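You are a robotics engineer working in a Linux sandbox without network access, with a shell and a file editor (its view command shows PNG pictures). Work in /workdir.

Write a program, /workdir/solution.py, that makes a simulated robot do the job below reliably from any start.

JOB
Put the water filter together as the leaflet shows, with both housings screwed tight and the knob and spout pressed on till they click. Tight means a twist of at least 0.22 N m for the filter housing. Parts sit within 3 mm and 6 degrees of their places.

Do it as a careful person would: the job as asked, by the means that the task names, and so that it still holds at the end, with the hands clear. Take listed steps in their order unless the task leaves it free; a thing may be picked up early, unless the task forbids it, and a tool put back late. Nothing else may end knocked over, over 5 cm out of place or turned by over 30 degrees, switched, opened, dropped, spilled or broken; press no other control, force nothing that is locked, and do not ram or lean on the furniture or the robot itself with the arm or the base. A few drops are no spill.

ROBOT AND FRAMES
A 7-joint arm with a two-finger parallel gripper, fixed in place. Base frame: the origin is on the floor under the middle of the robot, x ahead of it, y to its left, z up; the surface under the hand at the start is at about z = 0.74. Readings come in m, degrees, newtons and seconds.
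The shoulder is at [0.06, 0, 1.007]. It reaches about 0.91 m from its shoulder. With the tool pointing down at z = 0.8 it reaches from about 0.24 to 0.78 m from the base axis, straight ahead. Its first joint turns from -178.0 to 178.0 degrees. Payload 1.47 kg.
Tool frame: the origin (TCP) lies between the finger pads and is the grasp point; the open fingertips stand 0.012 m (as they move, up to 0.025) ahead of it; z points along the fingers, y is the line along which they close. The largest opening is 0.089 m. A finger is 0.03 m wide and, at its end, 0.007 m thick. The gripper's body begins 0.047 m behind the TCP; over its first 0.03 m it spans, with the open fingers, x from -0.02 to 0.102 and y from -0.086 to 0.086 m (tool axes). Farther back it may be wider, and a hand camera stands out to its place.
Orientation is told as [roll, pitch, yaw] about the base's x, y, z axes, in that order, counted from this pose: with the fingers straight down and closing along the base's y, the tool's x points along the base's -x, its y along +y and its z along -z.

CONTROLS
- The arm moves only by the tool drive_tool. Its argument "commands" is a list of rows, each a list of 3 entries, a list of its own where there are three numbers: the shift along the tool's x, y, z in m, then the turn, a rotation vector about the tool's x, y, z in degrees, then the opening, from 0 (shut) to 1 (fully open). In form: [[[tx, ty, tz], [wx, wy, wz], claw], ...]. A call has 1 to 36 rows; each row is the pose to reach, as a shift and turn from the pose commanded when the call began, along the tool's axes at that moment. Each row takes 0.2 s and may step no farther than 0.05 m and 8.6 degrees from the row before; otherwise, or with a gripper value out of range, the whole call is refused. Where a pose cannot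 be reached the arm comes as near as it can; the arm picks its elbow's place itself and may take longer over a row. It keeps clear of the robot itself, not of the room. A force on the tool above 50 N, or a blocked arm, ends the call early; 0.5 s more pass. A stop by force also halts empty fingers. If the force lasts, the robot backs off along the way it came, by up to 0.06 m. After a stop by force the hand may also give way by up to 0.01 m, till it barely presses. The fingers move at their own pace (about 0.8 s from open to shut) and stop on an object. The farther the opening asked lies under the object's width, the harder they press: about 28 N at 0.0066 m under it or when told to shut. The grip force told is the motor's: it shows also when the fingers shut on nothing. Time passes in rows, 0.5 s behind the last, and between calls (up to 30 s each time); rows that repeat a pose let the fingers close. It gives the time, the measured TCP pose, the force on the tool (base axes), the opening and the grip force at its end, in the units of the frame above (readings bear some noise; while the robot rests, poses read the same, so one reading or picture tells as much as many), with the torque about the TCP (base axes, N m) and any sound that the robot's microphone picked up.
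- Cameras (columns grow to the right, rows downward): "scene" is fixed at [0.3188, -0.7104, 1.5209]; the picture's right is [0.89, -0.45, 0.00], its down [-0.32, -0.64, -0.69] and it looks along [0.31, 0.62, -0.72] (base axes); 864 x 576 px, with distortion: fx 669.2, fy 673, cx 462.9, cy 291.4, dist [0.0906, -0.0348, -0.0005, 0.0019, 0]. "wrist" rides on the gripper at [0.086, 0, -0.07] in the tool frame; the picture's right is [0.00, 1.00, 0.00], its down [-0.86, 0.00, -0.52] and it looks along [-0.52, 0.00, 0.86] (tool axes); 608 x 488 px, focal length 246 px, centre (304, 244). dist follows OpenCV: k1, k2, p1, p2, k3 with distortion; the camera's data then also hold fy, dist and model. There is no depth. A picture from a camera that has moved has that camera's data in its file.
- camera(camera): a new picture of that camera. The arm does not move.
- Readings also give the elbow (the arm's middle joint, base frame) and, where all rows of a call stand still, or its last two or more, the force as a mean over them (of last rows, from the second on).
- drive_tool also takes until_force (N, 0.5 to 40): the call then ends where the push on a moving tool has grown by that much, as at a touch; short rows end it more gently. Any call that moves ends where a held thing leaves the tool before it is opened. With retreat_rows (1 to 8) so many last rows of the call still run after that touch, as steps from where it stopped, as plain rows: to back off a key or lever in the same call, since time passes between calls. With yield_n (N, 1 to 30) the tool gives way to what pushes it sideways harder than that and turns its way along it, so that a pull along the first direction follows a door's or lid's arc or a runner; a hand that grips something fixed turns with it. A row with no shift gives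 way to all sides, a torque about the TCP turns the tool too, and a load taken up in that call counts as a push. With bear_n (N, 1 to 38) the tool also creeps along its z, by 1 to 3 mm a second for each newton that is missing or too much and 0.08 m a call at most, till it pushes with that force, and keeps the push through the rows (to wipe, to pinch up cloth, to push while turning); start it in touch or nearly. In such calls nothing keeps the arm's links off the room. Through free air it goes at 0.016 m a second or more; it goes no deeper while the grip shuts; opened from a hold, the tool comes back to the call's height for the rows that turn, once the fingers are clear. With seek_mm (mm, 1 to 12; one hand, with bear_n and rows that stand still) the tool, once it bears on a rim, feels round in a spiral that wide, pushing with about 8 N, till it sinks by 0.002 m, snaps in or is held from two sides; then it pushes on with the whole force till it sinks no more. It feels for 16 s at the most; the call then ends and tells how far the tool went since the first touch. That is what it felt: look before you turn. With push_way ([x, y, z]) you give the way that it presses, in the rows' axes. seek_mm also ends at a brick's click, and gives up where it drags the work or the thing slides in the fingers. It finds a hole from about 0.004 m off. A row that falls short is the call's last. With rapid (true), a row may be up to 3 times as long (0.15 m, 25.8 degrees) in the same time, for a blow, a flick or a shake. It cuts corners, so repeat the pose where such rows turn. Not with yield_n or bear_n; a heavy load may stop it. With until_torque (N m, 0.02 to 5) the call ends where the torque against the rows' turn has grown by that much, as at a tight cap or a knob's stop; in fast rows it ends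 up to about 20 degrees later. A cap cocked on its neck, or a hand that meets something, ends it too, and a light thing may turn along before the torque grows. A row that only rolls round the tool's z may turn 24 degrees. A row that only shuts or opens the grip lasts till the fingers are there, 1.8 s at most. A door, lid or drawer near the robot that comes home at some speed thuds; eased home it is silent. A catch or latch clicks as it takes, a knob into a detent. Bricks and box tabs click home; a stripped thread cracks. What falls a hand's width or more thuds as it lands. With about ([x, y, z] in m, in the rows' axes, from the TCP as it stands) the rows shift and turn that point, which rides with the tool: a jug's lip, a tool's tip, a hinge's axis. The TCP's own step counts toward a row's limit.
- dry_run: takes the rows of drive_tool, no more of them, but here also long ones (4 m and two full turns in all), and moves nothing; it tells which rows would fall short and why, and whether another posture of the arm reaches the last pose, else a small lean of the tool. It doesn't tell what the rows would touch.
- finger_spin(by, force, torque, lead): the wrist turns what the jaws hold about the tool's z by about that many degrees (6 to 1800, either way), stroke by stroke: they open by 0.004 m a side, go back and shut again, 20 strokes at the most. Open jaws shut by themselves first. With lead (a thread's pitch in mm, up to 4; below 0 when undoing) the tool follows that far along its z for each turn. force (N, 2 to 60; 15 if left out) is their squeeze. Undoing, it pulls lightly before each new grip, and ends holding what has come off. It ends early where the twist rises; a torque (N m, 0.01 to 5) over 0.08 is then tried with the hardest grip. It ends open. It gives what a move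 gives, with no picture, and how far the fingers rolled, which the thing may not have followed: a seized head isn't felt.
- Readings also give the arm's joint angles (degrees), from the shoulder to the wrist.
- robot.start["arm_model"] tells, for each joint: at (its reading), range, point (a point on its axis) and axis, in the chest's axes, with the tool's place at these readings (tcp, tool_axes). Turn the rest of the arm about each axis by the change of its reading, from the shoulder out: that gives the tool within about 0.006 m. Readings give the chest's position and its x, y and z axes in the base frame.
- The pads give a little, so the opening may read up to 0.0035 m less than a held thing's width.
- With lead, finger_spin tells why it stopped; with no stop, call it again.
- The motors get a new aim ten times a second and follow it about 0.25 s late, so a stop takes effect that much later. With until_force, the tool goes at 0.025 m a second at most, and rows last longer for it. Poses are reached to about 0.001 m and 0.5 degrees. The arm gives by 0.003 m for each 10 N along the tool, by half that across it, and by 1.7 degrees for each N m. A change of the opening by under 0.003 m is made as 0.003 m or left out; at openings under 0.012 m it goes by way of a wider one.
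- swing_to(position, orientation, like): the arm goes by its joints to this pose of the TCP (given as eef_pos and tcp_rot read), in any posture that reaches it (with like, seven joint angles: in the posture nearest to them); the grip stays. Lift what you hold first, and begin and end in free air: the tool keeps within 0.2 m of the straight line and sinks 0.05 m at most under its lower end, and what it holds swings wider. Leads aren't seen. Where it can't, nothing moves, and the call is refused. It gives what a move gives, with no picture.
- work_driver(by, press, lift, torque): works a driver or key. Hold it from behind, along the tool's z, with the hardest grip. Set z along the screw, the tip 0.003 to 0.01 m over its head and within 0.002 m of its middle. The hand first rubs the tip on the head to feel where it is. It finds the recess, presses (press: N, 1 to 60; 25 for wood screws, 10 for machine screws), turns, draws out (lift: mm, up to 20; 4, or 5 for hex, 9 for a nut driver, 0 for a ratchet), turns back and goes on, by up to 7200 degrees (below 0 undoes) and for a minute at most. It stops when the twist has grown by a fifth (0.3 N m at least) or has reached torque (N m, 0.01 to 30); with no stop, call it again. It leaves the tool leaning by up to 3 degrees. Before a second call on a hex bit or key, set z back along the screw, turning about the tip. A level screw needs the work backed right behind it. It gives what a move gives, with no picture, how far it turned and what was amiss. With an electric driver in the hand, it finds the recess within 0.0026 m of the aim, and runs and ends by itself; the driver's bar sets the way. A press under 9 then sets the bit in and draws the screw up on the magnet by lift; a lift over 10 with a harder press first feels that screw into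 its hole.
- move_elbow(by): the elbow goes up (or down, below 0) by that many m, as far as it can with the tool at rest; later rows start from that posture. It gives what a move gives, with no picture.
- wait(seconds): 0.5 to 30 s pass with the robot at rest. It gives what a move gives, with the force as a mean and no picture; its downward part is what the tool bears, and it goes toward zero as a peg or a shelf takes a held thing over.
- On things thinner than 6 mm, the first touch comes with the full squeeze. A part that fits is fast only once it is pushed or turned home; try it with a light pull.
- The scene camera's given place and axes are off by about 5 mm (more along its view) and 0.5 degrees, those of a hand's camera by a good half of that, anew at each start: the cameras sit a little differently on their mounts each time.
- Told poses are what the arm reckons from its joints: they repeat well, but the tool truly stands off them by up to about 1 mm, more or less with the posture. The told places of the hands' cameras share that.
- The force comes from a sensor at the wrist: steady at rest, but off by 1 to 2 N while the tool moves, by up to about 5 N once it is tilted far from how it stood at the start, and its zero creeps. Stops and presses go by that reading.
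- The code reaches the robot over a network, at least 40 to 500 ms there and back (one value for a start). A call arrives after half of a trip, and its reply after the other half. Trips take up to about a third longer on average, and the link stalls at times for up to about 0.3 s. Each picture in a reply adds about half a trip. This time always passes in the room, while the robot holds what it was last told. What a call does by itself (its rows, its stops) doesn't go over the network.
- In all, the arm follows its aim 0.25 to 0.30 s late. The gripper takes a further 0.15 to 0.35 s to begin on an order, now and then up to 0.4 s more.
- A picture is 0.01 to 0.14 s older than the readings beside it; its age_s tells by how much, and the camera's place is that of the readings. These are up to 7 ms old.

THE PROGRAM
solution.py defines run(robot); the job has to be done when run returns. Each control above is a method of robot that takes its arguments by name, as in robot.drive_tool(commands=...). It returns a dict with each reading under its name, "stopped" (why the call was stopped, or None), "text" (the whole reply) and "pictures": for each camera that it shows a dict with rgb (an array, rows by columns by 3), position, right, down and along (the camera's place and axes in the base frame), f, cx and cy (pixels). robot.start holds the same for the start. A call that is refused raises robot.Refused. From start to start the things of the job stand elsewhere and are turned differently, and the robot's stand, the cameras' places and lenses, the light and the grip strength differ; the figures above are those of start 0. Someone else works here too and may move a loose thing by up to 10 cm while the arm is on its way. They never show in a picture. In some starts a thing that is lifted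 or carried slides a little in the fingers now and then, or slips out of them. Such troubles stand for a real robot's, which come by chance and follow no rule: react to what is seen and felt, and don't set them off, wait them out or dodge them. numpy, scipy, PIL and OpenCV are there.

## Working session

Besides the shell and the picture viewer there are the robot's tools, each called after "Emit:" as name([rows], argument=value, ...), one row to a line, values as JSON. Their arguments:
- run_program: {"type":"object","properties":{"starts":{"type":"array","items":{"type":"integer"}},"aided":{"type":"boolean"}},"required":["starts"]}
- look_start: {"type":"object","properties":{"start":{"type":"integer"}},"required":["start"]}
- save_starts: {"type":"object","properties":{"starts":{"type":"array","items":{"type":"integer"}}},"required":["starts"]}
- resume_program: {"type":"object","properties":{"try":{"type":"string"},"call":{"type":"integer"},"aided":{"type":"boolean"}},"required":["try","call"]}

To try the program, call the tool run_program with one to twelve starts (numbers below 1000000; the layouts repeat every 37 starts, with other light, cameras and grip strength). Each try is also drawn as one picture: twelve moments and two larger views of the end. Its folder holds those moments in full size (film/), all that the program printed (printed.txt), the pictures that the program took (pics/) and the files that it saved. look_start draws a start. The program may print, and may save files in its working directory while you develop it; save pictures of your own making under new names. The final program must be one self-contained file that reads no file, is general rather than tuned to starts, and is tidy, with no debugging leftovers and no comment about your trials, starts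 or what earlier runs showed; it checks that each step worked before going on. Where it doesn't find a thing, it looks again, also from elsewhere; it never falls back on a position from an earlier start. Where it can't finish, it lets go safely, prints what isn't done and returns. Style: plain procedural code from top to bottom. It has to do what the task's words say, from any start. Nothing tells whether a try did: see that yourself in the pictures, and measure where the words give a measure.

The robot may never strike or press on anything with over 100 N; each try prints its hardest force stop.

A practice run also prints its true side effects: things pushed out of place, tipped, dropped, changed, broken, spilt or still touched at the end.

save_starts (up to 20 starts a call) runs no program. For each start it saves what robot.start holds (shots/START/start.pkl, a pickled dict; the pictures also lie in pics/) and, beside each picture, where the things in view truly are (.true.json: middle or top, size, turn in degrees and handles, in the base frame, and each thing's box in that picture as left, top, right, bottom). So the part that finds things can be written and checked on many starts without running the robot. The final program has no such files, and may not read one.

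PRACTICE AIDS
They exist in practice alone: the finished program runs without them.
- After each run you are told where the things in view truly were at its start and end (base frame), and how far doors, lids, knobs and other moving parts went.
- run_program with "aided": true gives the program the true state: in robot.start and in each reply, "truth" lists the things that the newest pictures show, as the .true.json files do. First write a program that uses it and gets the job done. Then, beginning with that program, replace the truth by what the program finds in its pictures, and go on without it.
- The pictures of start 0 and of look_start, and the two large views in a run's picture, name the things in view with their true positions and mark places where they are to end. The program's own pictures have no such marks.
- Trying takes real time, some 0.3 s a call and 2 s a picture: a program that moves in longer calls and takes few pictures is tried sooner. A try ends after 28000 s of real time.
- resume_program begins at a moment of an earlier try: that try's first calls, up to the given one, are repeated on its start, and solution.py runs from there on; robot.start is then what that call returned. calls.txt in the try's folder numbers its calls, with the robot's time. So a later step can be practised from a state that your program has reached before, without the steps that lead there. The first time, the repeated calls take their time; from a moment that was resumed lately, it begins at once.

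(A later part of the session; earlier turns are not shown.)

```bash
cd /workdir; d=$(ls -d runs/* | tail -1); echo $d; head -48 $d/printed.txt | cut -c1-260
```

```text
runs/005_start0
swing t 3.6 [ -0.   -7.7   0.  111.7   0.   76.    0. ] [ 3.7 -0.  -3.6  0.  -0.2 -0.   0.1] [-0.2 -0.5  0. ] None
line t 4.9 [ 0.5507 -0.0001  1.0003] err [ 0.7 -0.1  0.3] [0.2, -0.1, -179.9] F [0.1, 0.1, 0.4] M [-0.03, 0.01, 0.0] w 0.0889 0.0 [3.6, 3.0, -3.6, 107.9, 0.0, 69.2, -0.1] None ["joints allow a turn about the tool's z of"] []
time_s: 4.9
eef_pos: [0.5507, -0.0001, 1.0003]
tcp_rot: [0.2, -0.1, -179.9]
force: [0.1, 0.1, 0.4]
moment: [-0.03, 0.01, 0.0]
width: 0.0889
finger_force: 0.0
joint angles: [3.6, 3.0, -3.6, 107.9, 0.0, 69.2, -0.1]
elbow: [0.128, 0.0009, 1.297]
joints allow a turn about the tool's z of: [170.0, -170.0]
chest position: [-0.0001, 0.0001, 1.0068]
chest axes: [[1.0, 0.0, 0.0], [0.0, 1.0, 0.0], [0.0, 0.0, 1.0]]
swing t 6.3 [-6.1 33.3 -1.8 82.2  1.1 64.5 -8. ] [-0.2  0.   0.2  0.1  0.1 -0.  -0.1] [-0.202 -0.3   -0.111] None
   cam 0 [ 87.1  -0.1 -70. ] [-516.8   -1.   856.1] [-0.2 -0.7 -0.2]
swing t 9.3 [ -6.7   9.9  -1.6 126.1  11.2  19.5 -18. ] [-3.4 -0.1  3.5  0.2 -0.7 -0.2  0.3] [-0.1173  0.5     0.023 ] None
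   cam 1 [ 87.1   0.2 -69.7] [-516.5   -0.5  856.2] [ 0.2 -0.4  0.6]
swing t 13.4 [-13.2  27.6   2.8  91.1  -1.5  61.3  80. ] [-0.3 -0.1  0.3  0.3 -0.2 -0.2  0.4] [-0.4    0.002  0.389] None
   cam 2 [ 86.4  -1.  -69.8] [-517.9   -0.4  855.4] [0.1 0.3 0.3]
swing t 16.6 [ -9.4  21.6  -0.6 100.2   0.2  58.2 140. ] [ 3.  -0.1 -3.3  0.3  1.4 -0.2 -0.8] [-0.6194  0.101   0.089 ] None
   cam 3 [ 85.3  -0.8 -69.7] [-516.7    0.2  856.1] [ 0.2  0.2 -0.2]
swing t 21.6 [-14.1   9.1   2.7 128.3  14.1  18.6  36. ] [-4.2  0.1  4.1 -0.1 -1.8  0.1  1.5] [0.0377 0.0806 0.2966] None
   cam 4 [ 86.7  -0.8 -69.8] [-516.7   -0.6  856.1] [0.3 0.2 0.1]
swing t 25.8 [ -6.6   7.6   1.2 130.7   7.4  16.9 -72. ] [-2.7 -0.1  2.7 -0.  -1.2 -0.   0.9] [0.2377 0.1194 0.8966] None
   cam 5 [ 86.5   0.8 -69.6] [-517.7   -1.5  855.6] [0.  0.1 0.4]
swing t 29.6 [ -6.1  25.8   1.9  93.8  -0.9  60.3 -94. ] [-0.8  0.1  0.9 -0.  -0.5  0.1  0.3] [ 0.2   -0.302 -0.311] None
   cam 6 [ 86.1   0.7 -69.7] [-517.3   -0.8  855.8] [-0.4  0.4  0.1]
swing t 32.9 [  -8.1   20.8    1.8  101.4   -0.8   57.8 -156. ] [-1.6 -0.2  1.8  0.4 -0.6 -0.3  0.4] [-0.5194 -0.301  -0.711 ] None
   cam 7 [ 85.3   0.5 -70.1] [-517.    -0.6  856. ] [0.2 0.2 0.1]
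swing t 38.1 [-20.3  15.9   1.7 153.8 -21.3 -45.2   4. ] [ 0.3  0.2 -0.2  0.2  0.4 -0.4 -0.4] [-0.5517  0.1    -0.3695] None
   cam 8 [ 86.6   0.4 -69.1] [-516.6    0.9  856.1] [-0.1 -0.3  0. ]
swing t 42.4 [-6.1 33.3 -1.8 82.2  1.1 64.5 -8. ] [-0.  -0.1  0.1  0.1  0.1 -0.  -0.2] [-0.002  0.2    0.789] None
   cam 9 [ 87.3   0.  -70.2] [-516.5   -1.   856.3] [0.2 0.6 0.4]
swing t 45.6 [-45.   26.3   6.4 108.2  27.5  28.8 -62. ] [ 1.4 -0.  -1.7 -0.3  1.7  0.8 -1.3] [-0.1986  0.4     0.1487] None
   cam 10 [ 87.1   0.2 -69.6] [-516.3   -1.   856.4] [ 0.3 -0.1  0. ]
swing t 49.8 [-39.   34.2   0.2  90.6   8.3  47.7  46. ] [ 0.3 -0.1 -0.4  0.1  0.3 -0.  -0.2] [-0.5372 -0.12    0.2965] None
   cam 11 [ 86.3  -0.9 -69.7] [-517.1   -1.2  855.9] [-0.2 -0.7  0.2]
swing t 55.3 [ -39.3   30.3    3.7   97.2    5.7   44.7 -130. ] [-1.6  0.   1.9  0.  -1.4 -0.1  0.8] [ 0.1628  0.42   -0.2035] None
   cam 12 [ 86.2   0.9 -70.1] [-517.5   -1.   855.8] [-0.1 -0.5  0.4]
swing t 60.7 [-52.8  44.  -10.8 108.5 -80.5 -52.5  36. ] [-0.1  0.   0.  -0.1 -0.5 -0.1  0.4] [-0.7771  0.6    -0.5303] None
   cam 13 [ 86.9   0.1 -69. ] [-516.6    0.3  856.3] [-0.1 -0.7  0.2]
swing t 64.9 [-27.5  34.9   4.3  96.   16.9  27.3 -38. ] [-0.1  0.   0.  -0.1  0.3  0.2 -0.4] [0.0014 0.2    0.4487] None
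   cam 14 [ 87.1   0.  -69.7] [-516.9   -0.4  856.1] [-0.5 -0.  -0.7]
swing t 69.0 [-26.3  45.6   2.7  71.9   2.8  53.5  64. ] [-0.1 -0.2  0.1  0.4  0.  -0.4 -0.2] [-0.4372 -0.22   -0.5035] None
   cam 15 [ 86.5  -1.  -69.9] [-517.3   -1.   855.9] [-0.2 -0.3 -0.1]
swing t 74.6 [ -22.2   42.3    0.8   77.5    4.1   51.  -114. ] [-0.3 -0.1  0.4  0.1 -0.1  0.   0. ] [-0.3372  0.72    0.2965] None
   cam 16 [ 85.9   0.9 -69.9] [-516.2   -0.3  856.5] [-0.  -0.3  0.1]
```

```bash
cd /workdir; python3 - <<'E'
import pickle,numpy as np,cv2
L=pickle.load(open('runs/005_start0/log.pkl','rb'))
ims=[l['pic']['rgb'][:,150:760] for l in L if l['cam']=='scene']
print([i for i,l in enumerate(L) if l['cam']=='scene'])
ims.append(np.pad(L[30]['pic']['rgb'],((0,88),(0,2),(0,0))))
cv2.imwrite('/tmp/a.png',np.vstack([np.hstack(ims[:3]),np.hstack(ims[3:6])])[...,::-1])
E
```

```text
[26, 27, 28, 29, 31]
```

View /tmp/a.png

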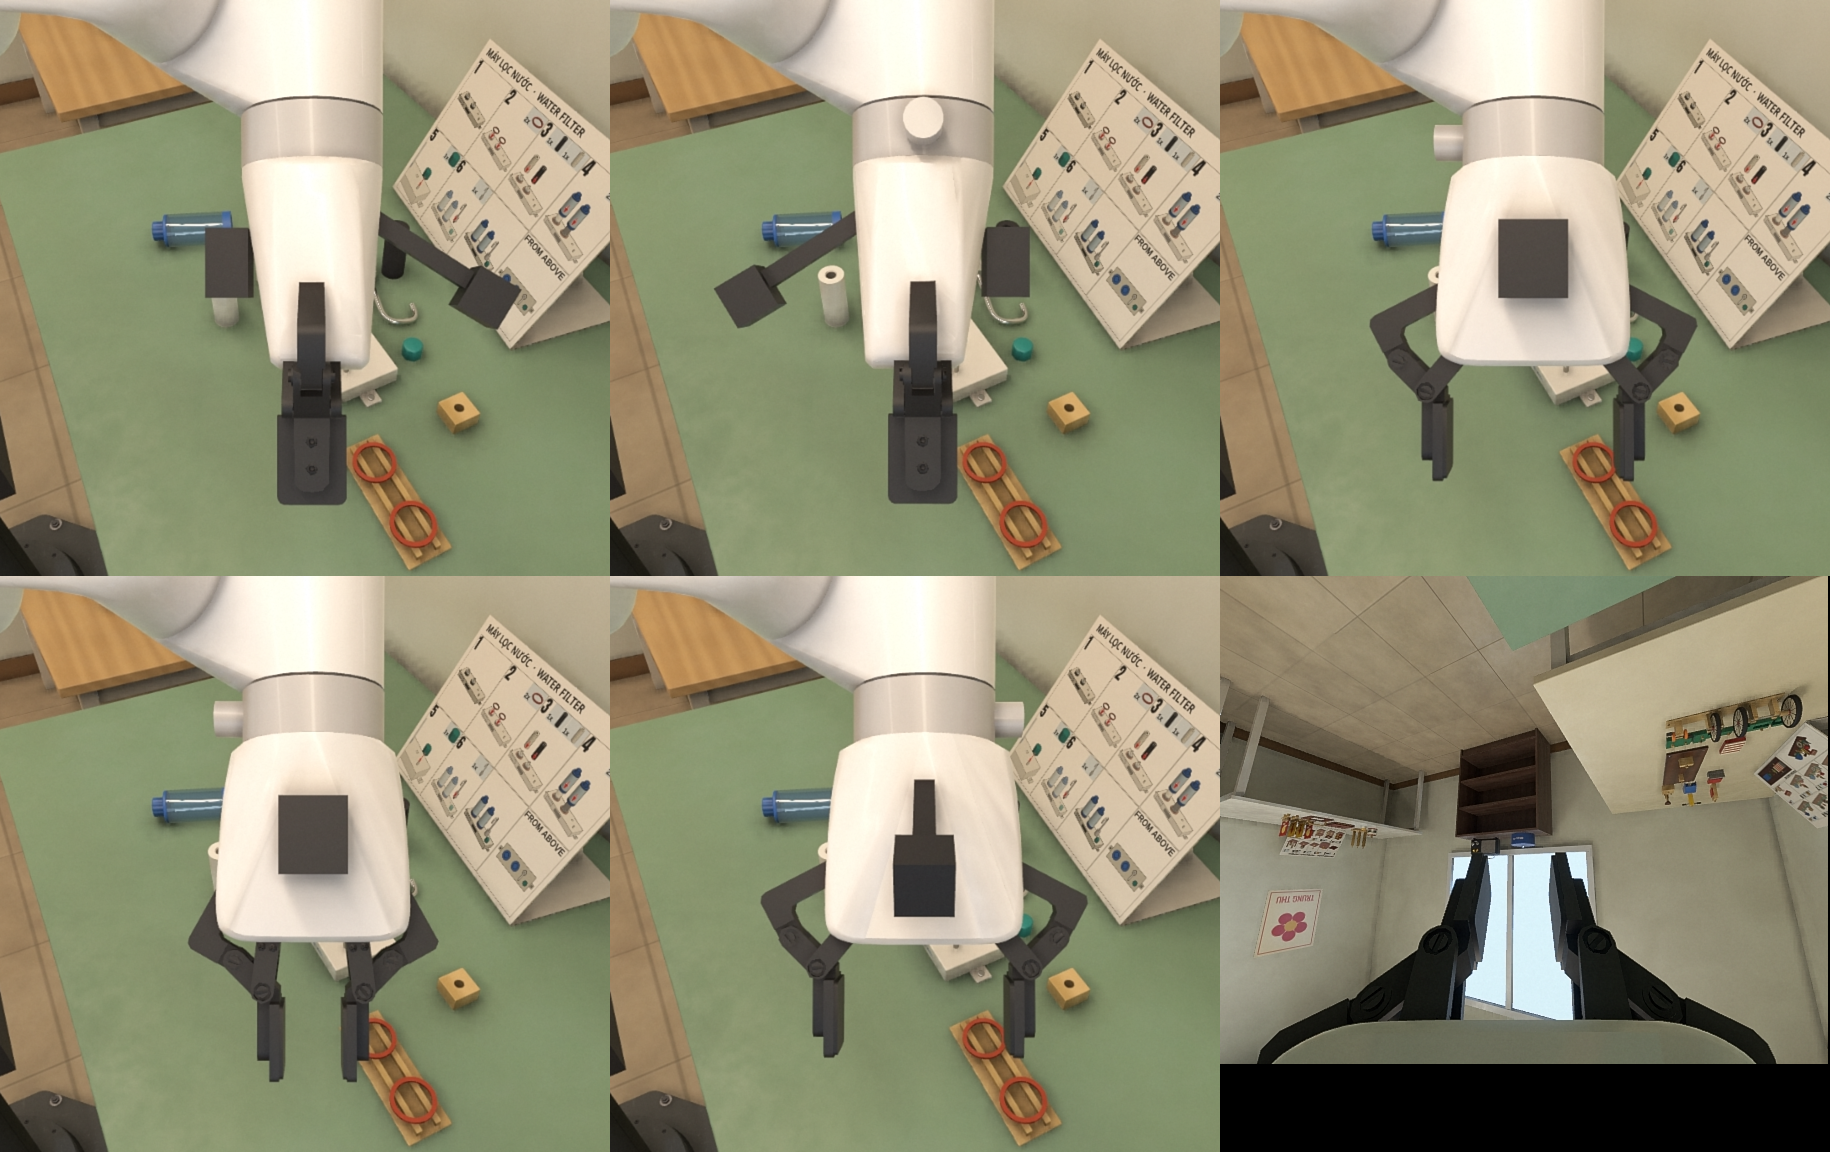

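```bash
cd /workdir; python3 - <<'E'
import pickle,numpy as np,cv2
L=pickle.load(open('runs/005_start0/log.pkl','rb'))
def up(i,box,s): 
    a=L[i]['pic']['rgb'][box[1]:box[3],box[0]:box[2]]
    return cv2.resize(a,None,fx=s,fy=s,interpolation=cv2.INTER_CUBIC)
cv2.imwrite('/tmp/a.png',np.vstack([up(1,(104,170,504,310),4),up(8,(104,170,504,310),4)])[...,::-1])
for i in (1,8): print({k:v for k,v in L[i]['pic'].items() if k!='rgb'})
E
```

```text
{'position': array([ 0.6709, -0.0806,  1.0006]), 'right': array([ 0.0011, -1.    , -0.0034]), 'down': array([-0.9943, -0.0015,  0.1063]), 'along': array([-0.1063,  0.0033, -0.9943]), 'f': 246.3, 'cx': 304.0, 'cy': 244.0, 'age_s': 0.09}
{'position': array([ 0.5526, -0.08  ,  0.982 ]), 'right': array([-0.0012, -1.    ,  0.0039]), 'down': array([-9.135e-01, -5.000e-04, -4.066e-01]), 'along': array([ 0.4066, -0.004 , -0.9135]), 'f': 246.3, 'cx': 304.0, 'cy': 244.0, 'age_s': 0.085}
```

View /tmp/a.png

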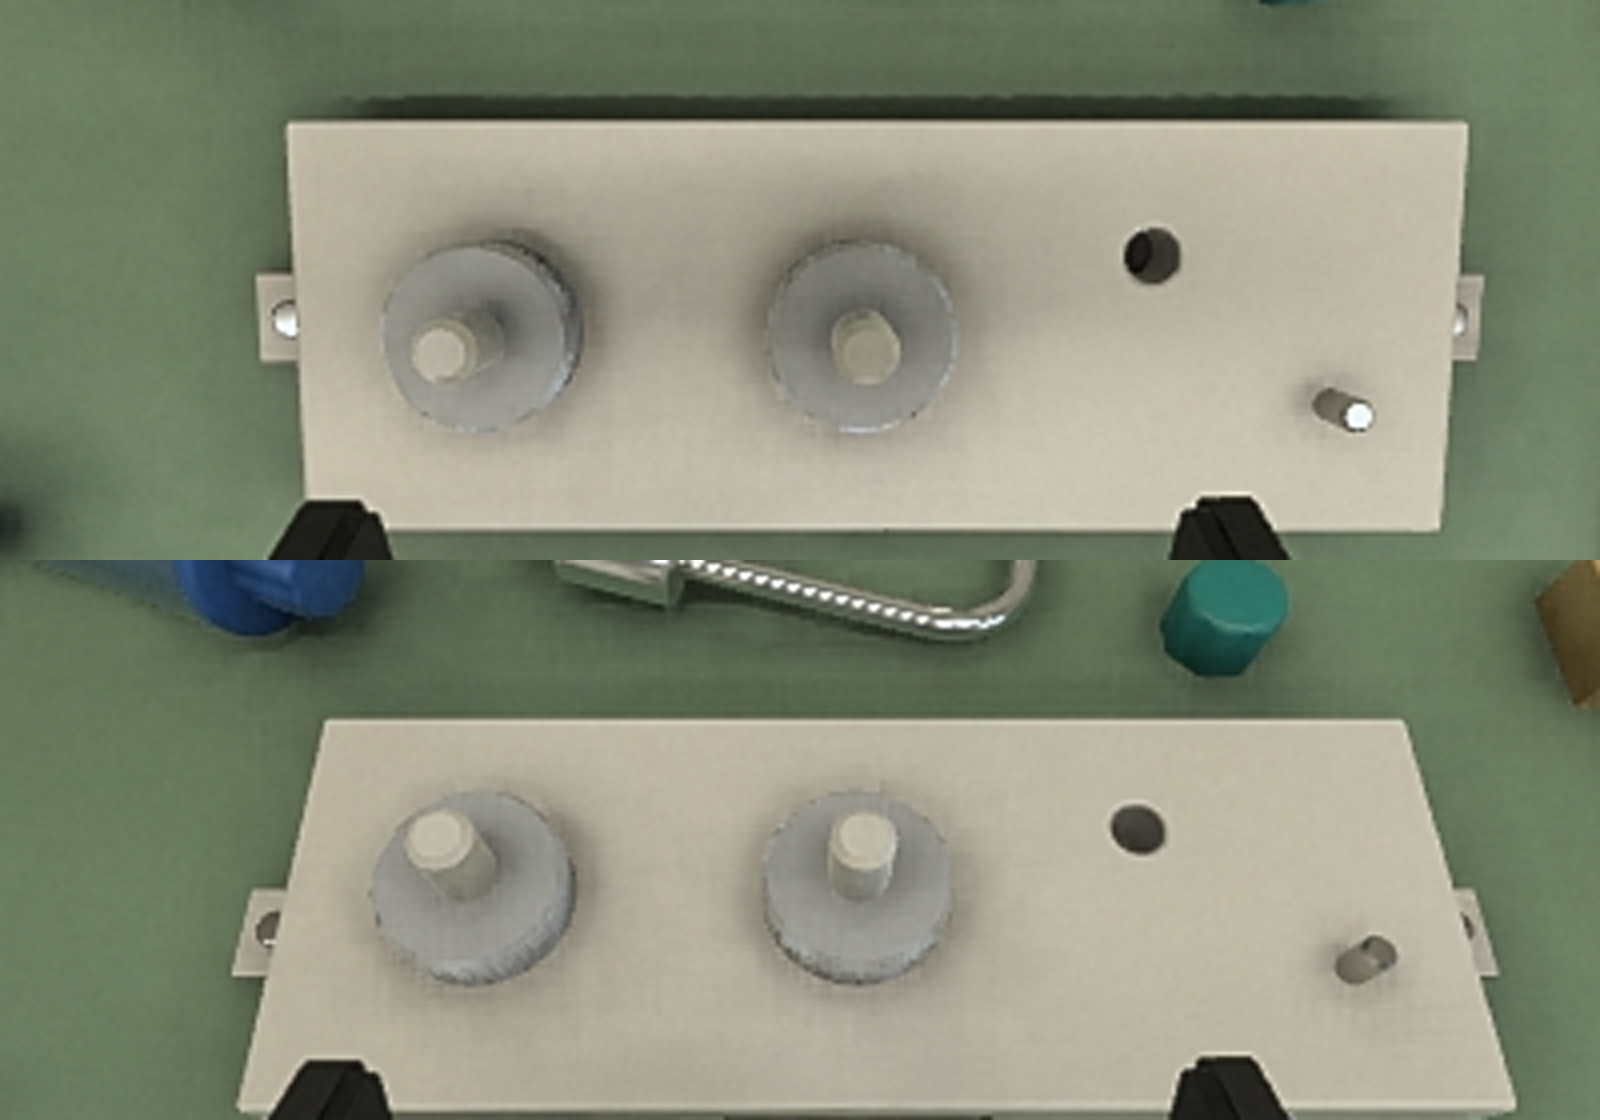

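```bash
cd /workdir; cat > dev/meas.py <<'E'
import pickle,numpy as np,cv2
from scipy.spatial.transform import Rotation as Rot
from scipy.optimize import least_squares
from scipy.ndimage import map_coordinates
np.set_printoptions(precision=4,suppress=True,linewidth=200)
R0=np.diag([-1.,1,-1])
def cam(l,cal=np.zeros(7),mode='cam'):
    p=l['pic'];C=np.c_[p['right'],p['down'],p['along']];o=p['position']
    if mode=='eef':
        R=Rot.from_euler('xyz',l['r']['tcp_rot'],degrees=True).as_matrix()@R0
        o=np.array(l['r']['eef_pos'])+R@[0.086,0,-0.07]
    U,_,V=np.linalg.svd(C);C=U@V
    return C@Rot.from_rotvec(cal[3:6]).as_matrix(),o+C@cal[:3],p['f']*(1+cal[6]),np.array([p['cx'],p['cy']])
def proj(c,P):
    q=(P-c[1])@c[0];return q[...,:2]/q[...,2:]*c[2]+c[3]
def tri(cs,uvs):
    A=0;b=0
    for c,uv in zip(cs,uvs):
        d=c[0]@np.r_[(np.array(uv)-c[3])/c[2],1];d/=np.linalg.norm(d);M=np.eye(3)-np.outer(d,d);A=A+M;b=b+M@c[1]
    return np.linalg.solve(A,b)
def seg(a,b,n=30):
    s=np.linspace(.06,.94,n)[:,None];a=np.array(a);b=np.array(b);return a+(b-a)*s,np.tile((b-a)/np.linalg.norm(b-a),(n,1))
def circ(c,r,ax=(0,0,1),n=32,a0=0,a1=2*np.pi,e1=None):
    ax=np.array(ax,float)
    if e1 is None: e1=np.cross(ax,[.3,.5,.81])
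    e1=e1-ax*(e1@ax);e1=e1/np.linalg.norm(e1);e2=np.cross(ax,e1);a=np.linspace(a0,a1,n,endpoint=False)[:,None]
    return c+r*(np.cos(a)*e1+np.sin(a)*e2),-np.sin(a)*e1+np.cos(a)*e2
def sides(a,b,r,eye,n=12):
    a=np.array(a);b=np.array(b);ax=(b-a)/np.linalg.norm(b-a);e=eye-a;e=e-ax*(e@ax);d=np.linalg.norm(e);e/=d;f=np.cross(ax,e);c=r/d;s=np.sqrt(1-c*c)
    return [seg(a+r*(c*e+k*s*f),b+r*(c*e+k*s*f),n) for k in(1,-1)]
def search(img,uv,n,k):
    s=np.arange(-k-1,k+1.01,.25);P=uv[:,None]+s[None,:,None]*n[:,None]
    t=np.c_[-n[:,1],n[:,0]][:,None]
    v=sum(np.stack([map_coordinates(img[...,c],[(P+o*t)[...,1],(P+o*t)[...,0]],order=1,mode='nearest') for c in range(3)],-1) for o in(-1,0,1))/3
    g=np.linalg.norm(v[:,4:]-v[:,:-4],axis=-1);s=s[2:-2];i=np.argmax(g*np.exp(-.5*(s/k)**2),1);m=g[np.arange(len(g)),i]
    w=np.clip(g-.5*m[:,None],0,None)*(np.abs(s[None]-s[i][:,None])<1.6)
    return (w*s).sum(1)/(w.sum(1)+1e-9),m,v
def fit(L,views,model,x0,free,cal=np.zeros(7),calfree=(),mode='cam',ks=(6,4,3,2,2),thr=6,draw=None):
    x=dict(x0);cal=cal.copy();calfree=list(calfree)
    imgs={i:cv2.GaussianBlur(L[i]['pic']['rgb'].astype(np.float32),(0,0),.5) for i in views}
    def pts(x,cal,i):
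        c=cam(L[i],cal,mode);E=model(x,c[1]);P=np.vstack([e[0] for e in E]);T=np.vstack([e[1] for e in E])
        uv=proj(c,P);t=proj(c,P+1e-4*T)-uv;t/=np.linalg.norm(t,axis=1)[:,None];return uv,np.c_[t[:,1],-t[:,0]],np.concatenate([[j]*len(e[0]) for j,e in enumerate(E)])
    for k in ks:
        obs={}
        for i in views:
            uv,n,g=pts(x,cal,i);d,m,v=search(imgs[i],uv,n,k)
            ok=(m>thr)&(uv>4).all(1)&(uv<[603,440]).all(1)&~((uv[:,1]>290)&(np.abs(uv[:,0]-304)>80));obs[i]=(uv+d[:,None]*n,n,ok,g)
        def unp(z):
            xx=dict(x);xx.update(zip(free,z));cc=cal.copy();cc[calfree]=z[len(free):];return xx,cc
        def res(z):
            xx,cc=unp(z);return np.concatenate([((pts(xx,cc,i)[0]-obs[i][0])*obs[i][1]).sum(1)[obs[i][2]] for i in views])
        r=least_squares(res,np.r_[[x[f] for f in free],cal[calfree]],loss='cauchy',f_scale=max(.3,k/6),x_scale=1e-3,max_nfev=12);x,cal=unp(r.x)
    print('median res',np.median(np.abs(r.fun)),{k:round(float(v)*1e3,2) for k,v in x.items()},'cal',cal*1e3)
    if draw:
        out=[]
        for i in draw:
            uv,n,g=pts(x,cal,i);c=np.clip(uv.mean(0),[draw_w,draw_h],[608-draw_w,488-draw_h]).astype(int);s=300/draw_w
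            a=cv2.resize(L[i]['pic']['rgb'][c[1]-draw_h:c[1]+draw_h,c[0]-draw_w:c[0]+draw_w],None,fx=s,fy=s,interpolation=cv2.INTER_CUBIC)
            for u in uv: cv2.circle(a,tuple(np.round((u-c+[draw_w,draw_h]+.5)*s-.5).astype(int).tolist()),1,(255,0,255),-1)
            out.append(a)
        cv2.imwrite('/tmp/a.png',np.hstack(out)[...,::-1])
    return x,cal
draw_w,draw_h=75,75
E
cat > /tmp/m1.py <<'E'
import sys;sys.path.insert(0,'dev')
from meas import *
L=pickle.load(open('runs/005_start0/log.pkl','rb'))
cs=[cam(L[1]),cam(L[8])]
for n,a,b in [('bl',(288,122),(325,718)),('br',(1468,122),(1404,718)),('fr',(1440,530),(1517,1110)),('hole',(1152,255),(1138,829)),('stem',(1357,415),(1379,952)),('p1',(439,353),(439,837)),('p2',(866,350),(863,837)),('b1',(473,338),(470,876)),('b2',(862,340),(858,876))]:
    print(n,tri(cs,[(a[0]/4+103.6,a[1]/4+169.6),(b[0]/4+103.6,(b[1]-560)/4+169.6)]))
E
python3 /tmp/m1.py
```

```text
bl [0.6872 0.0404 0.767 ]
br [ 0.6874 -0.2351  0.7672]
fr [ 0.5891 -0.2355  0.7665]
hole [ 0.6562 -0.1629  0.7665]
stem [ 0.6205 -0.2063  0.7793]
p1 [ 0.638  -0.0062  0.8005]
p2 [ 0.6385 -0.0933  0.7994]
b1 [ 0.6381 -0.0063  0.78  ]
b2 [ 0.6378 -0.0935  0.7806]
```

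```bash
cd /workdir; cat > /tmp/m1.py <<'E'
import sys;sys.path.insert(0,'dev')
from meas import *
L=pickle.load(open('runs/005_start0/log.pkl','rb'))
def rz(a): return Rot.from_rotvec([0,0,a]).as_matrix()
def model(x,eye):
    R=rz(x['yaw']);o=np.array([x['x'],x['y'],x['z']]);W,H=x['W']/2,x['L']/2
    c=[o+R@np.array(v) for v in([W,H,0],[W,-H,0],[-W,-H,0],[-W,H,0])]
    E=[seg(c[i],c[(i+1)%4],40 if i%2==0 else 16) for i in range(4)]
    E.append(circ(o+R@[x['hx'],x['hy'],0],x['hr']))
    E.append(circ(o+R@[x['sx'],x['sy'],x['sz']],x['sr'],n=12))
    for k in '12':
        E.append(circ(o+R@[x['bx'],x['b'+k],x['pz']],x['pr'],n=16))
        E.append(circ(o+R@[x['bx'],x['b'+k],x['bz']],x['br'],n=24))
    return E
x0=dict(x=.638,y=-.0975,z=.767,yaw=0,W=.098,L=.2755,hx=.018,hy=-.0655,hr=.007,sx=-.0175,sy=-.109,sz=.0125,sr=.004,bx=0,b1=.0912,b2=.004,pz=.033,pr=.0065,bz=.0135,br=.022)
for mode,cf in(('cam',range(6)),('eef',range(6)),('cam',range(7))):
    x,cal=fit(L,range(10),model,x0,list(x0),calfree=cf,mode=mode,ks=(5,3,2,1.5,1.5),draw=[1,8,3])
E
time python3 /tmp/m1.py
```

```text
median res 0.18359845687077245 {'x': 639.78, 'y': -103.21, 'z': 766.47, 'yaw': -5.9, 'W': 116.39, 'L': 326.52, 'hx': 21.04, 'hy': -77.4, 'hr': 7.76, 'sx': -20.79, 'sy': -128.84, 'sz': 16.23, 'sr': 3.32, 'bx': 0.02, 'b1': 107.46, 'b2': 4.34, 'pz': 37.9, 'pr': 8.02, 'bz': 14.39, 'br': 25.82} cal [  3.6032  -3.3267 -41.8103   0.0488  -0.9234   5.977    0.    ]
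median res 0.17886188232626282 {'x': 639.13, 'y': -102.21, 'z': 766.66, 'yaw': -3.01, 'W': 111.67, 'L': 313.06, 'hx': 20.17, 'hy': -74.21, 'hr': 7.44, 'sx': -19.95, 'sy': -123.31, 'sz': 15.7, 'sr': 3.16, 'bx': 0.0, 'b1': 103.03, 'b2': 4.25, 'pz': 36.5, 'pr': 7.7, 'bz': 13.88, 'br': 24.76} cal [  3.0506  -3.1196 -30.7774   0.7834   0.4111   3.3759   0.    ]
median res 0.18109589091435735 {'x': 639.81, 'y': -103.02, 'z': 766.57, 'yaw': -6.41, 'W': 115.59, 'L': 324.19, 'hx': 20.89, 'hy': -76.89, 'hr': 7.7, 'sx': -20.66, 'sy': -127.93, 'sz': 16.1, 'sr': 3.31, 'bx': 0.02, 'b1': 106.65, 'b2': 4.28, 'pz': 37.62, 'pr': 7.96, 'bz': 14.25, 'br': 25.64} cal [  3.6864  -3.081  -38.9563   0.8588  -1.3364   6.3971  -4.009 ]
real	0m17.623s
user	0m28.193s
sys	0m0.156s
```

```bash
cd /workdir; cat >> /tmp/m1.py <<'E'
E
python3 - <<'E'
s=open('/tmp/m1.py').read()
s=s[:s.index('for mode')]+'''
L4=pickle.load(open('runs/004_start0/log.pkl','rb'))
L=L[:26]+[dict(pic=l['pictures']['wrist']) for l in L4[:3]]
x,cal=fit(L,range(10),model,x0,list(x0),calfree=[0,1,3,4,5],ks=(5,3,2))
x,cal=fit(L,list(range(10))+[14,15,16,17,18,19,20,21,26,27,28],model,x,list(x0),cal=cal,calfree=range(6),ks=(4,3,2,1.5,1.5),draw=[1,8,28])
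for mode in ('cam','eef'):
  x,cal=fit(L,list(range(10))+[14,15,16,17,18,19,20,21],model,x,list(x0),cal=cal,calfree=range(6),mode=mode,ks=(2,1.5,1.5))
'''
open('/tmp/m1.py','w').write(s)
E
time python3 /tmp/m1.py
```

```text
median res 0.19679250154647943 {'x': 640.7, 'y': -99.63, 'z': 767.32, 'yaw': -7.68, 'W': 98.49, 'L': 276.34, 'hx': 17.8, 'hy': -65.5, 'hr': 6.56, 'sx': -17.59, 'sy': -109.04, 'sz': 13.72, 'sr': 2.8, 'bx': -0.01, 'b1': 90.92, 'b2': 3.64, 'pz': 32.09, 'pr': 6.76, 'bz': 12.24, 'br': 21.81} cal [ 3.182  -2.7927  0.     -0.0737 -1.4372  7.6488  0.    ]
median res 0.24070670587087312 {'x': 640.83, 'y': -99.96, 'z': 767.29, 'yaw': 0.22, 'W': 99.44, 'L': 279.29, 'hx': 17.91, 'hy': -66.07, 'hr': 6.64, 'sx': -17.93, 'sy': -110.11, 'sz': 13.81, 'sr': 2.82, 'bx': 0.0, 'b1': 91.85, 'b2': 3.87, 'pz': 32.62, 'pr': 6.86, 'bz': 12.56, 'br': 22.0} cal [ 2.4712 -2.5466 -2.3101  1.1054  1.6134  0.7588  0.    ]
median res 0.21378415280523588 {'x': 640.81, 'y': -99.98, 'z': 767.34, 'yaw': 0.27, 'W': 99.33, 'L': 279.21, 'hx': 17.87, 'hy': -66.04, 'hr': 6.66, 'sx': -17.91, 'sy': -110.05, 'sz': 13.94, 'sr': 2.81, 'bx': 0.01, 'b1': 91.81, 'b2': 3.86, 'pz': 32.67, 'pr': 6.88, 'bz': 12.54, 'br': 22.02} cal [ 2.3918 -2.3822 -2.3212  1.5934  2.0049  0.8517  0.    ]
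median res 0.21517183751921626 {'x': 639.86, 'y': -99.89, 'z': 767.22, 'yaw': 0.36, 'W': 99.31, 'L': 279.0, 'hx': 17.88, 'hy': -66.0, 'hr': 6.65, 'sx': -17.93, 'sy': -109.97, 'sz': 13.85, 'sr': 2.8, 'bx': -0.01, 'b1': 91.79, 'b2': 3.94, 'pz': 32.7, 'pr': 6.89, 'bz': 12.53, 'br': 22.03} cal [ 2.3315 -2.5126 -2.2905  1.7985  1.9618  0.5123  0.    ]
real	0m25.887s
user	0m35.815s
sys	0m0.152s
```

View /tmp/a.png

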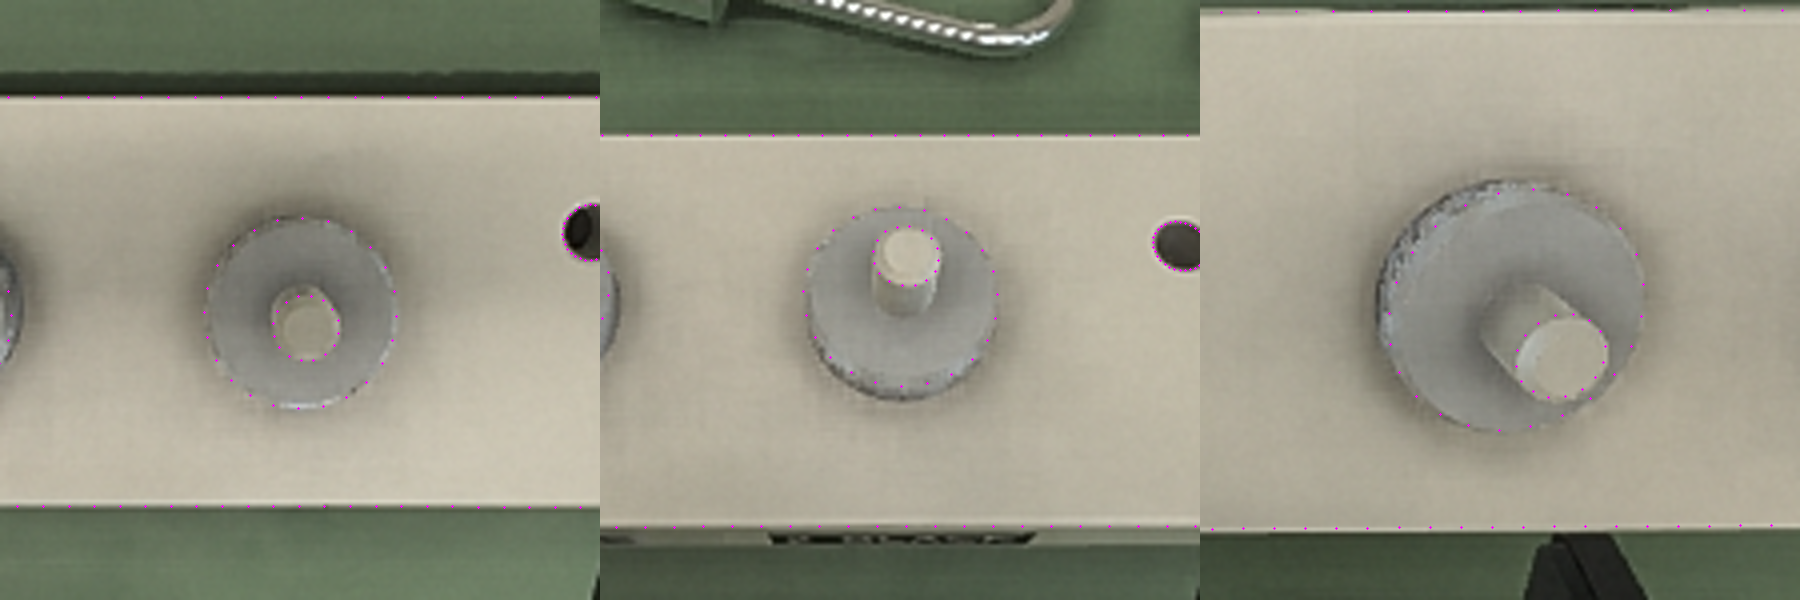

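```bash
cd /workdir; cat > /tmp/v.py <<'E'
import sys;sys.path.insert(0,'dev')
from meas import *
L=pickle.load(open('runs/005_start0/log.pkl','rb'))
cal=np.array([2.33,-2.5,-2.3,1.8,2,.5,0])*1e-3
def ortho(i,c,w,h,z,s=0.0002):
    u,v=np.meshgrid(np.arange(-w/2,w/2,s),np.arange(-h/2,h/2,s))
    P=np.stack([c[0]-v,c[1]-u,z+0*u],-1);uv=proj(cam(L[i],cal,'eef'),P).astype(np.float32)
    return cv2.remap(L[i]['pic']['rgb'],uv[...,0],uv[...,1],cv2.INTER_CUBIC)
a=np.hstack([ortho(18,(.77,-.08),.18,.1,.752),ortho(10,(.59,-.39),.18,.1,.756)])
b=np.hstack([ortho(22,(.531,.176),.18,.16,.768),ortho(14,(.735,-.26),.18,.16,.762)])
cv2.imwrite('/tmp/a.png',np.vstack([a,b])[...,::-1])
E
python3 /tmp/v.py
```

```text
(no output)
```

View /tmp/a.png

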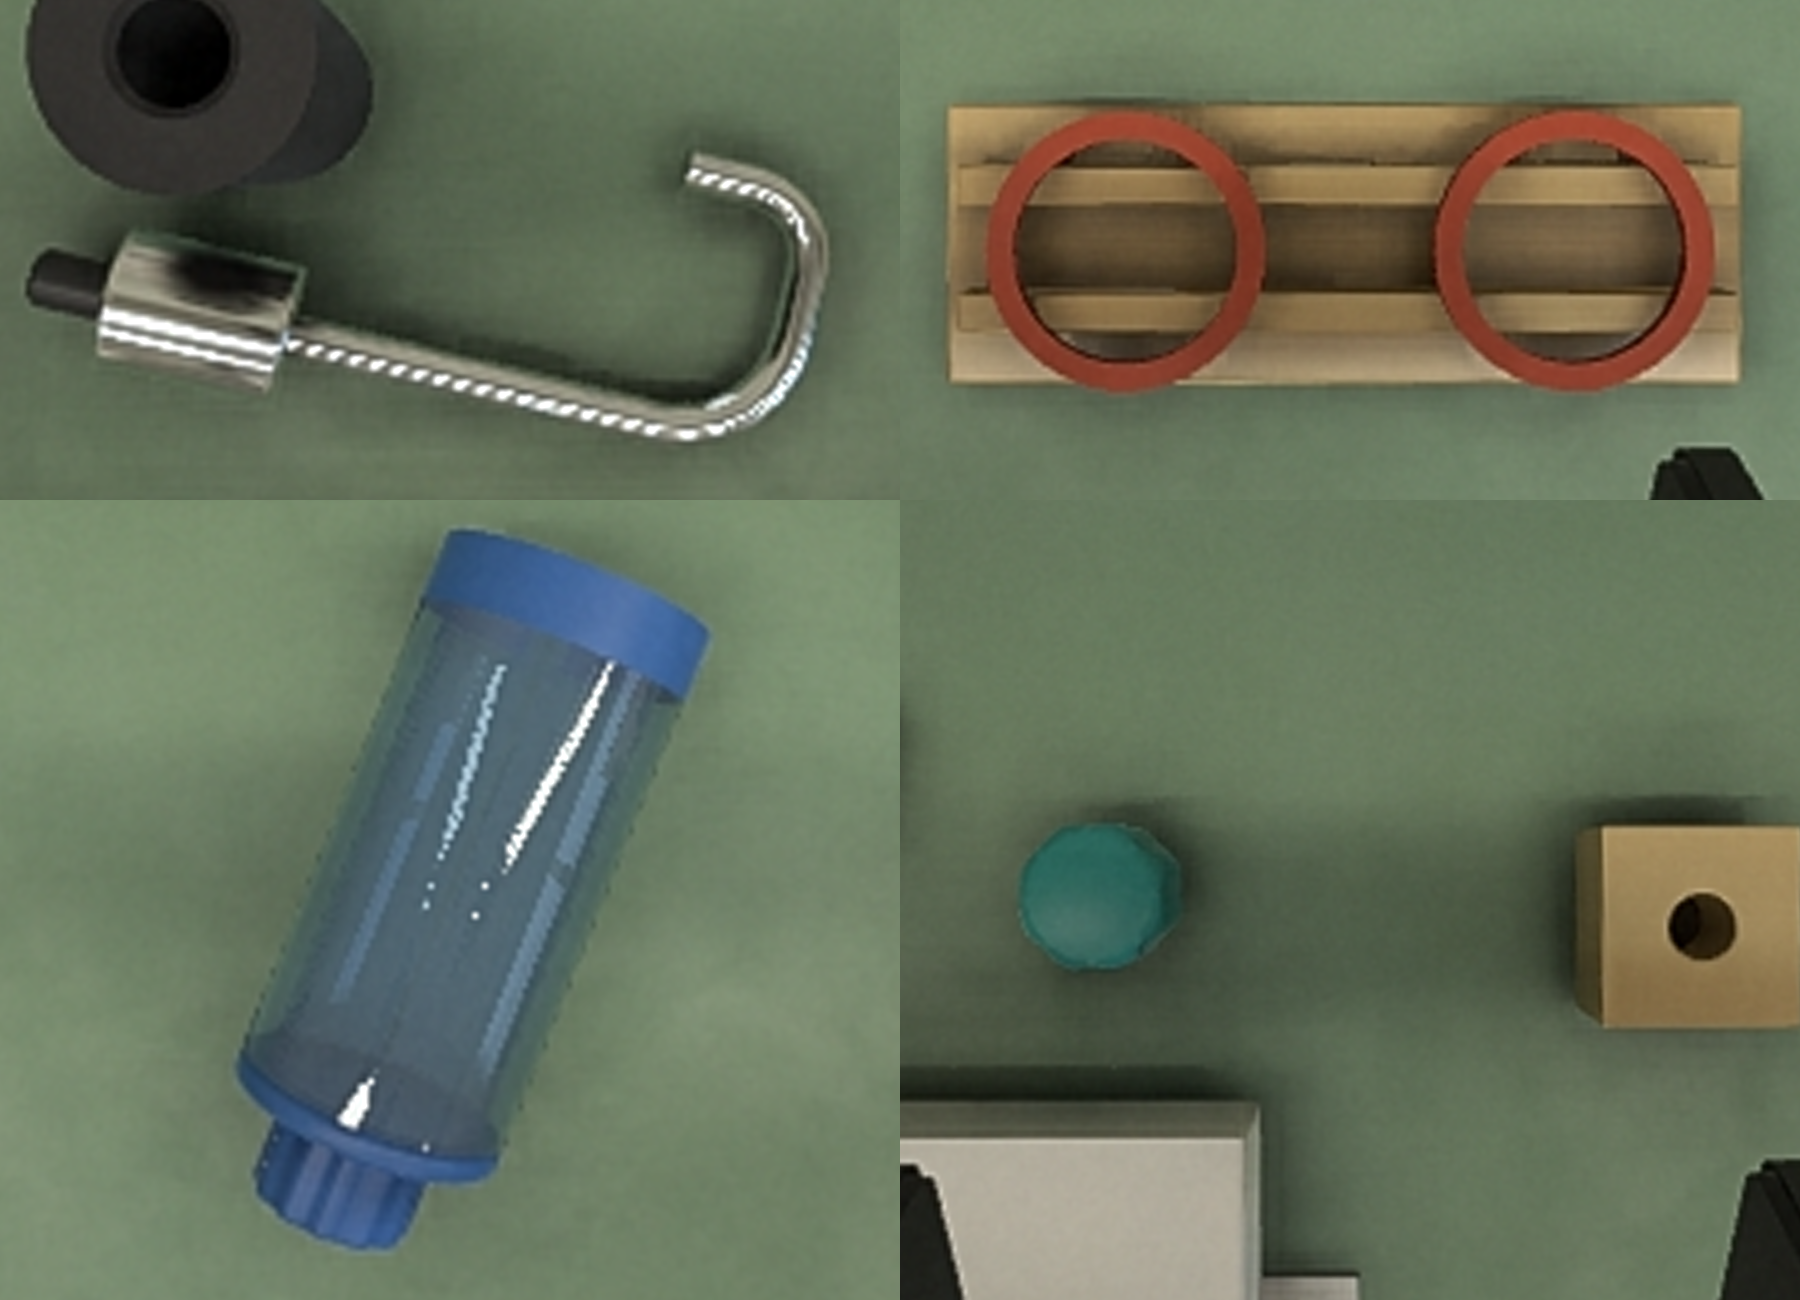

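```bash
cd /workdir; cat > /tmp/m2.py <<'E'
import sys;sys.path.insert(0,'dev')
import meas
from meas import *
L=pickle.load(open('runs/005_start0/log.pkl','rb'))
cal=np.array([2.33,-2.5,-2.3,1.8,2,.5,0])*1e-3
def arc(c,r,ax,eye,sign,n=14):
    e=eye-c;e=e-ax*(e@ax);e/=np.linalg.norm(e)
    return circ(c,r,ax,n,-1.2,1.2,e*sign)
def spout(x,eye):
    R=Rot.from_euler('xyz',[x['ro'],x['pi'],x['yaw']]).as_matrix();o=np.array([x['x'],x['y'],x['z']]);a=R[:,0];h=R[:,1]
    E=sides(o+a*.002,o+a*x['c0'],x['pr'],eye,6)+sides(o+a*x['c0'],o+a*x['c1'],x['cr'],eye)
    E+=[arc(o,x['pr'],a,eye,1,6),arc(o+a*x['c0'],x['cr'],a,eye,1),arc(o+a*x['c1'],x['cr'],a,eye,1)]
    T,W,r=x['T'],x['W'],x['r']
    P=[(x['c1']+.004,0)]+[(T-r+r*np.sin(t),r-r*np.cos(t)) for t in np.linspace(0,np.pi/2,6)]+[(T-r+r*np.cos(t),W-r+r*np.sin(t)) for t in np.linspace(0,np.pi/2,6)]+[(x['e'],W)]
    P=[o+a*u+h*v for u,v in P]
    for i in range(len(P)-1): E+=sides(P[i],P[i+1],x['tr'],eye,30 if i==0 else 3)
    E.append(arc(P[-1],x['tr'],a,eye,1,5))
    return E
x0=dict(x=.7646,y=.0044,z=.754,ro=0,pi=.06,yaw=np.radians(-102.2),c0=.016,c1=.051,pr=.006,cr=.013,T=.153,W=.05,r=.02,e=.125,tr=.0045)
meas.draw_w,meas.draw_h=100,60
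x,_=fit(L,[0,1,4,5,18,19,20,21],spout,x0,list(x0),cal=cal,mode='eef',ks=(3,3,2,1.5,1.5),draw=[18,21,20]);A=cv2.imread('/tmp/a.png')
def hous(x,eye):
    a=np.array([np.cos(x['yaw']),np.sin(x['yaw']),0]);o=np.array([x['x'],x['y'],x['z']])
    E=sides(o,o+a*x['b'],x['r'],eye,6)+sides(o+a*x['b'],o+a*x['c0'],x['r2'],eye,20)+sides(o+a*x['c1'],o+a*x['L'],x['kr'],eye,6)
    E+=[arc(o+a*x[k] if k else o,x[r],a,eye,1) for k,r in((None,'r'),('b','r'),('c0','r'),('c1','r3'),('L','kr'))]
    return E
ya=np.radians(157.5)
x0=dict(x=.531-.067*np.cos(ya),y=.176-.067*np.sin(ya),z=.768,yaw=ya,b=.014,c0=.11,c1=.116,L=.134,r=.028,r2=.0275,r3=.027,kr=.0165)
meas.draw_w,meas.draw_h=90,90
x,_=fit(L,[22,23,24,25],hous,x0,list(x0),cal=cal,mode='eef',ks=(4,3,2,1.5,1.5),draw=[22,23,25]);B=cv2.imread('/tmp/a.png')
def cart(x,eye):
    o=np.array([x['x'],x['y'],x['z']])
    return [circ(o,x['r']),circ(o,x['ri'])]+sides(o,o-[0,0,.09],x['r'],eye)
x0=dict(x=.515,y=-.017,z=.835,r=.019,ri=.0075)
fit(L,[0,1,2,3,4,5,6,7,22,23,24],cart,x0,list(x0),cal=cal,mode='eef',ks=(3,2,1.5,1.5))
def ring(x,eye):
    o=np.array([x['x'],x['y'],x['z']])
    return [circ(o,x['r']),circ(o,x['ri'])]
x0=dict(x=.59,y=-.345,z=.756,r=.028,ri=.0225)
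fit(L,[10,11,12,13],ring,x0,list(x0),cal=cal,mode='eef',ks=(3,2,1.5,1.5))
def block(x,eye):
    o=np.array([x['x'],x['y'],x['z']]);W=x['W']/2
    c=[o+v for v in([W,W,0],[W,-W,0],[-W,-W,0],[-W,W,0])]
    return [seg(c[i],c[(i+1)%4],12) for i in range(4)]+[circ(o,x['r'])]
x0=dict(x=.73,y=-.3305,z=.762,W=.04,r=.0068)
meas.draw_w,meas.draw_h=40,30
fit(L,[14,15,16,17,11,12],block,x0,list(x0),cal=cal,mode='eef',ks=(4,3,2,1.5,1.5),draw=[14,15,17]);C=cv2.imread('/tmp/a.png')
cv2.imwrite('/tmp/a.png',np.vstack([A,B,C]))
E
python3 /tmp/m2.py
```

```text
median res 0.4011593504052591 {'x': 765.31, 'y': 1.01, 'z': 756.53, 'ro': -53.37, 'pi': 54.24, 'yaw': -1808.06, 'c0': 16.37, 'c1': 50.34, 'pr': 5.61, 'cr': 13.58, 'T': 150.58, 'W': 51.69, 'r': 22.28, 'e': 120.87, 'tr': 2.87} cal [ 2.33 -2.5  -2.3   1.8   2.    0.5   0.  ]
median res 0.19007464414592204 {'x': 593.46, 'y': 150.73, 'z': 767.93, 'yaw': 2761.3, 'b': 13.99, 'c0': 113.49, 'c1': 113.53, 'L': 133.29, 'r': 27.88, 'r2': 27.91, 'r3': 26.86, 'kr': 16.19} cal [ 2.33 -2.5  -2.3   1.8   2.    0.5   0.  ]
median res 0.3398029476172574 {'x': 515.31, 'y': -17.3, 'z': 834.79, 'r': 18.98, 'ri': 7.49} cal [ 2.33 -2.5  -2.3   1.8   2.    0.5   0.  ]
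median res 0.15130259773967042 {'x': 589.79, 'y': -345.01, 'z': 756.22, 'r': 27.95, 'ri': 22.35} cal [ 2.33 -2.5  -2.3   1.8   2.    0.5   0.  ]
median res 0.19837344678078273 {'x': 729.77, 'y': -329.8, 'z': 763.74, 'W': 39.66, 'r': 6.6} cal [ 2.33 -2.5  -2.3   1.8   2.    0.5   0.  ]
```

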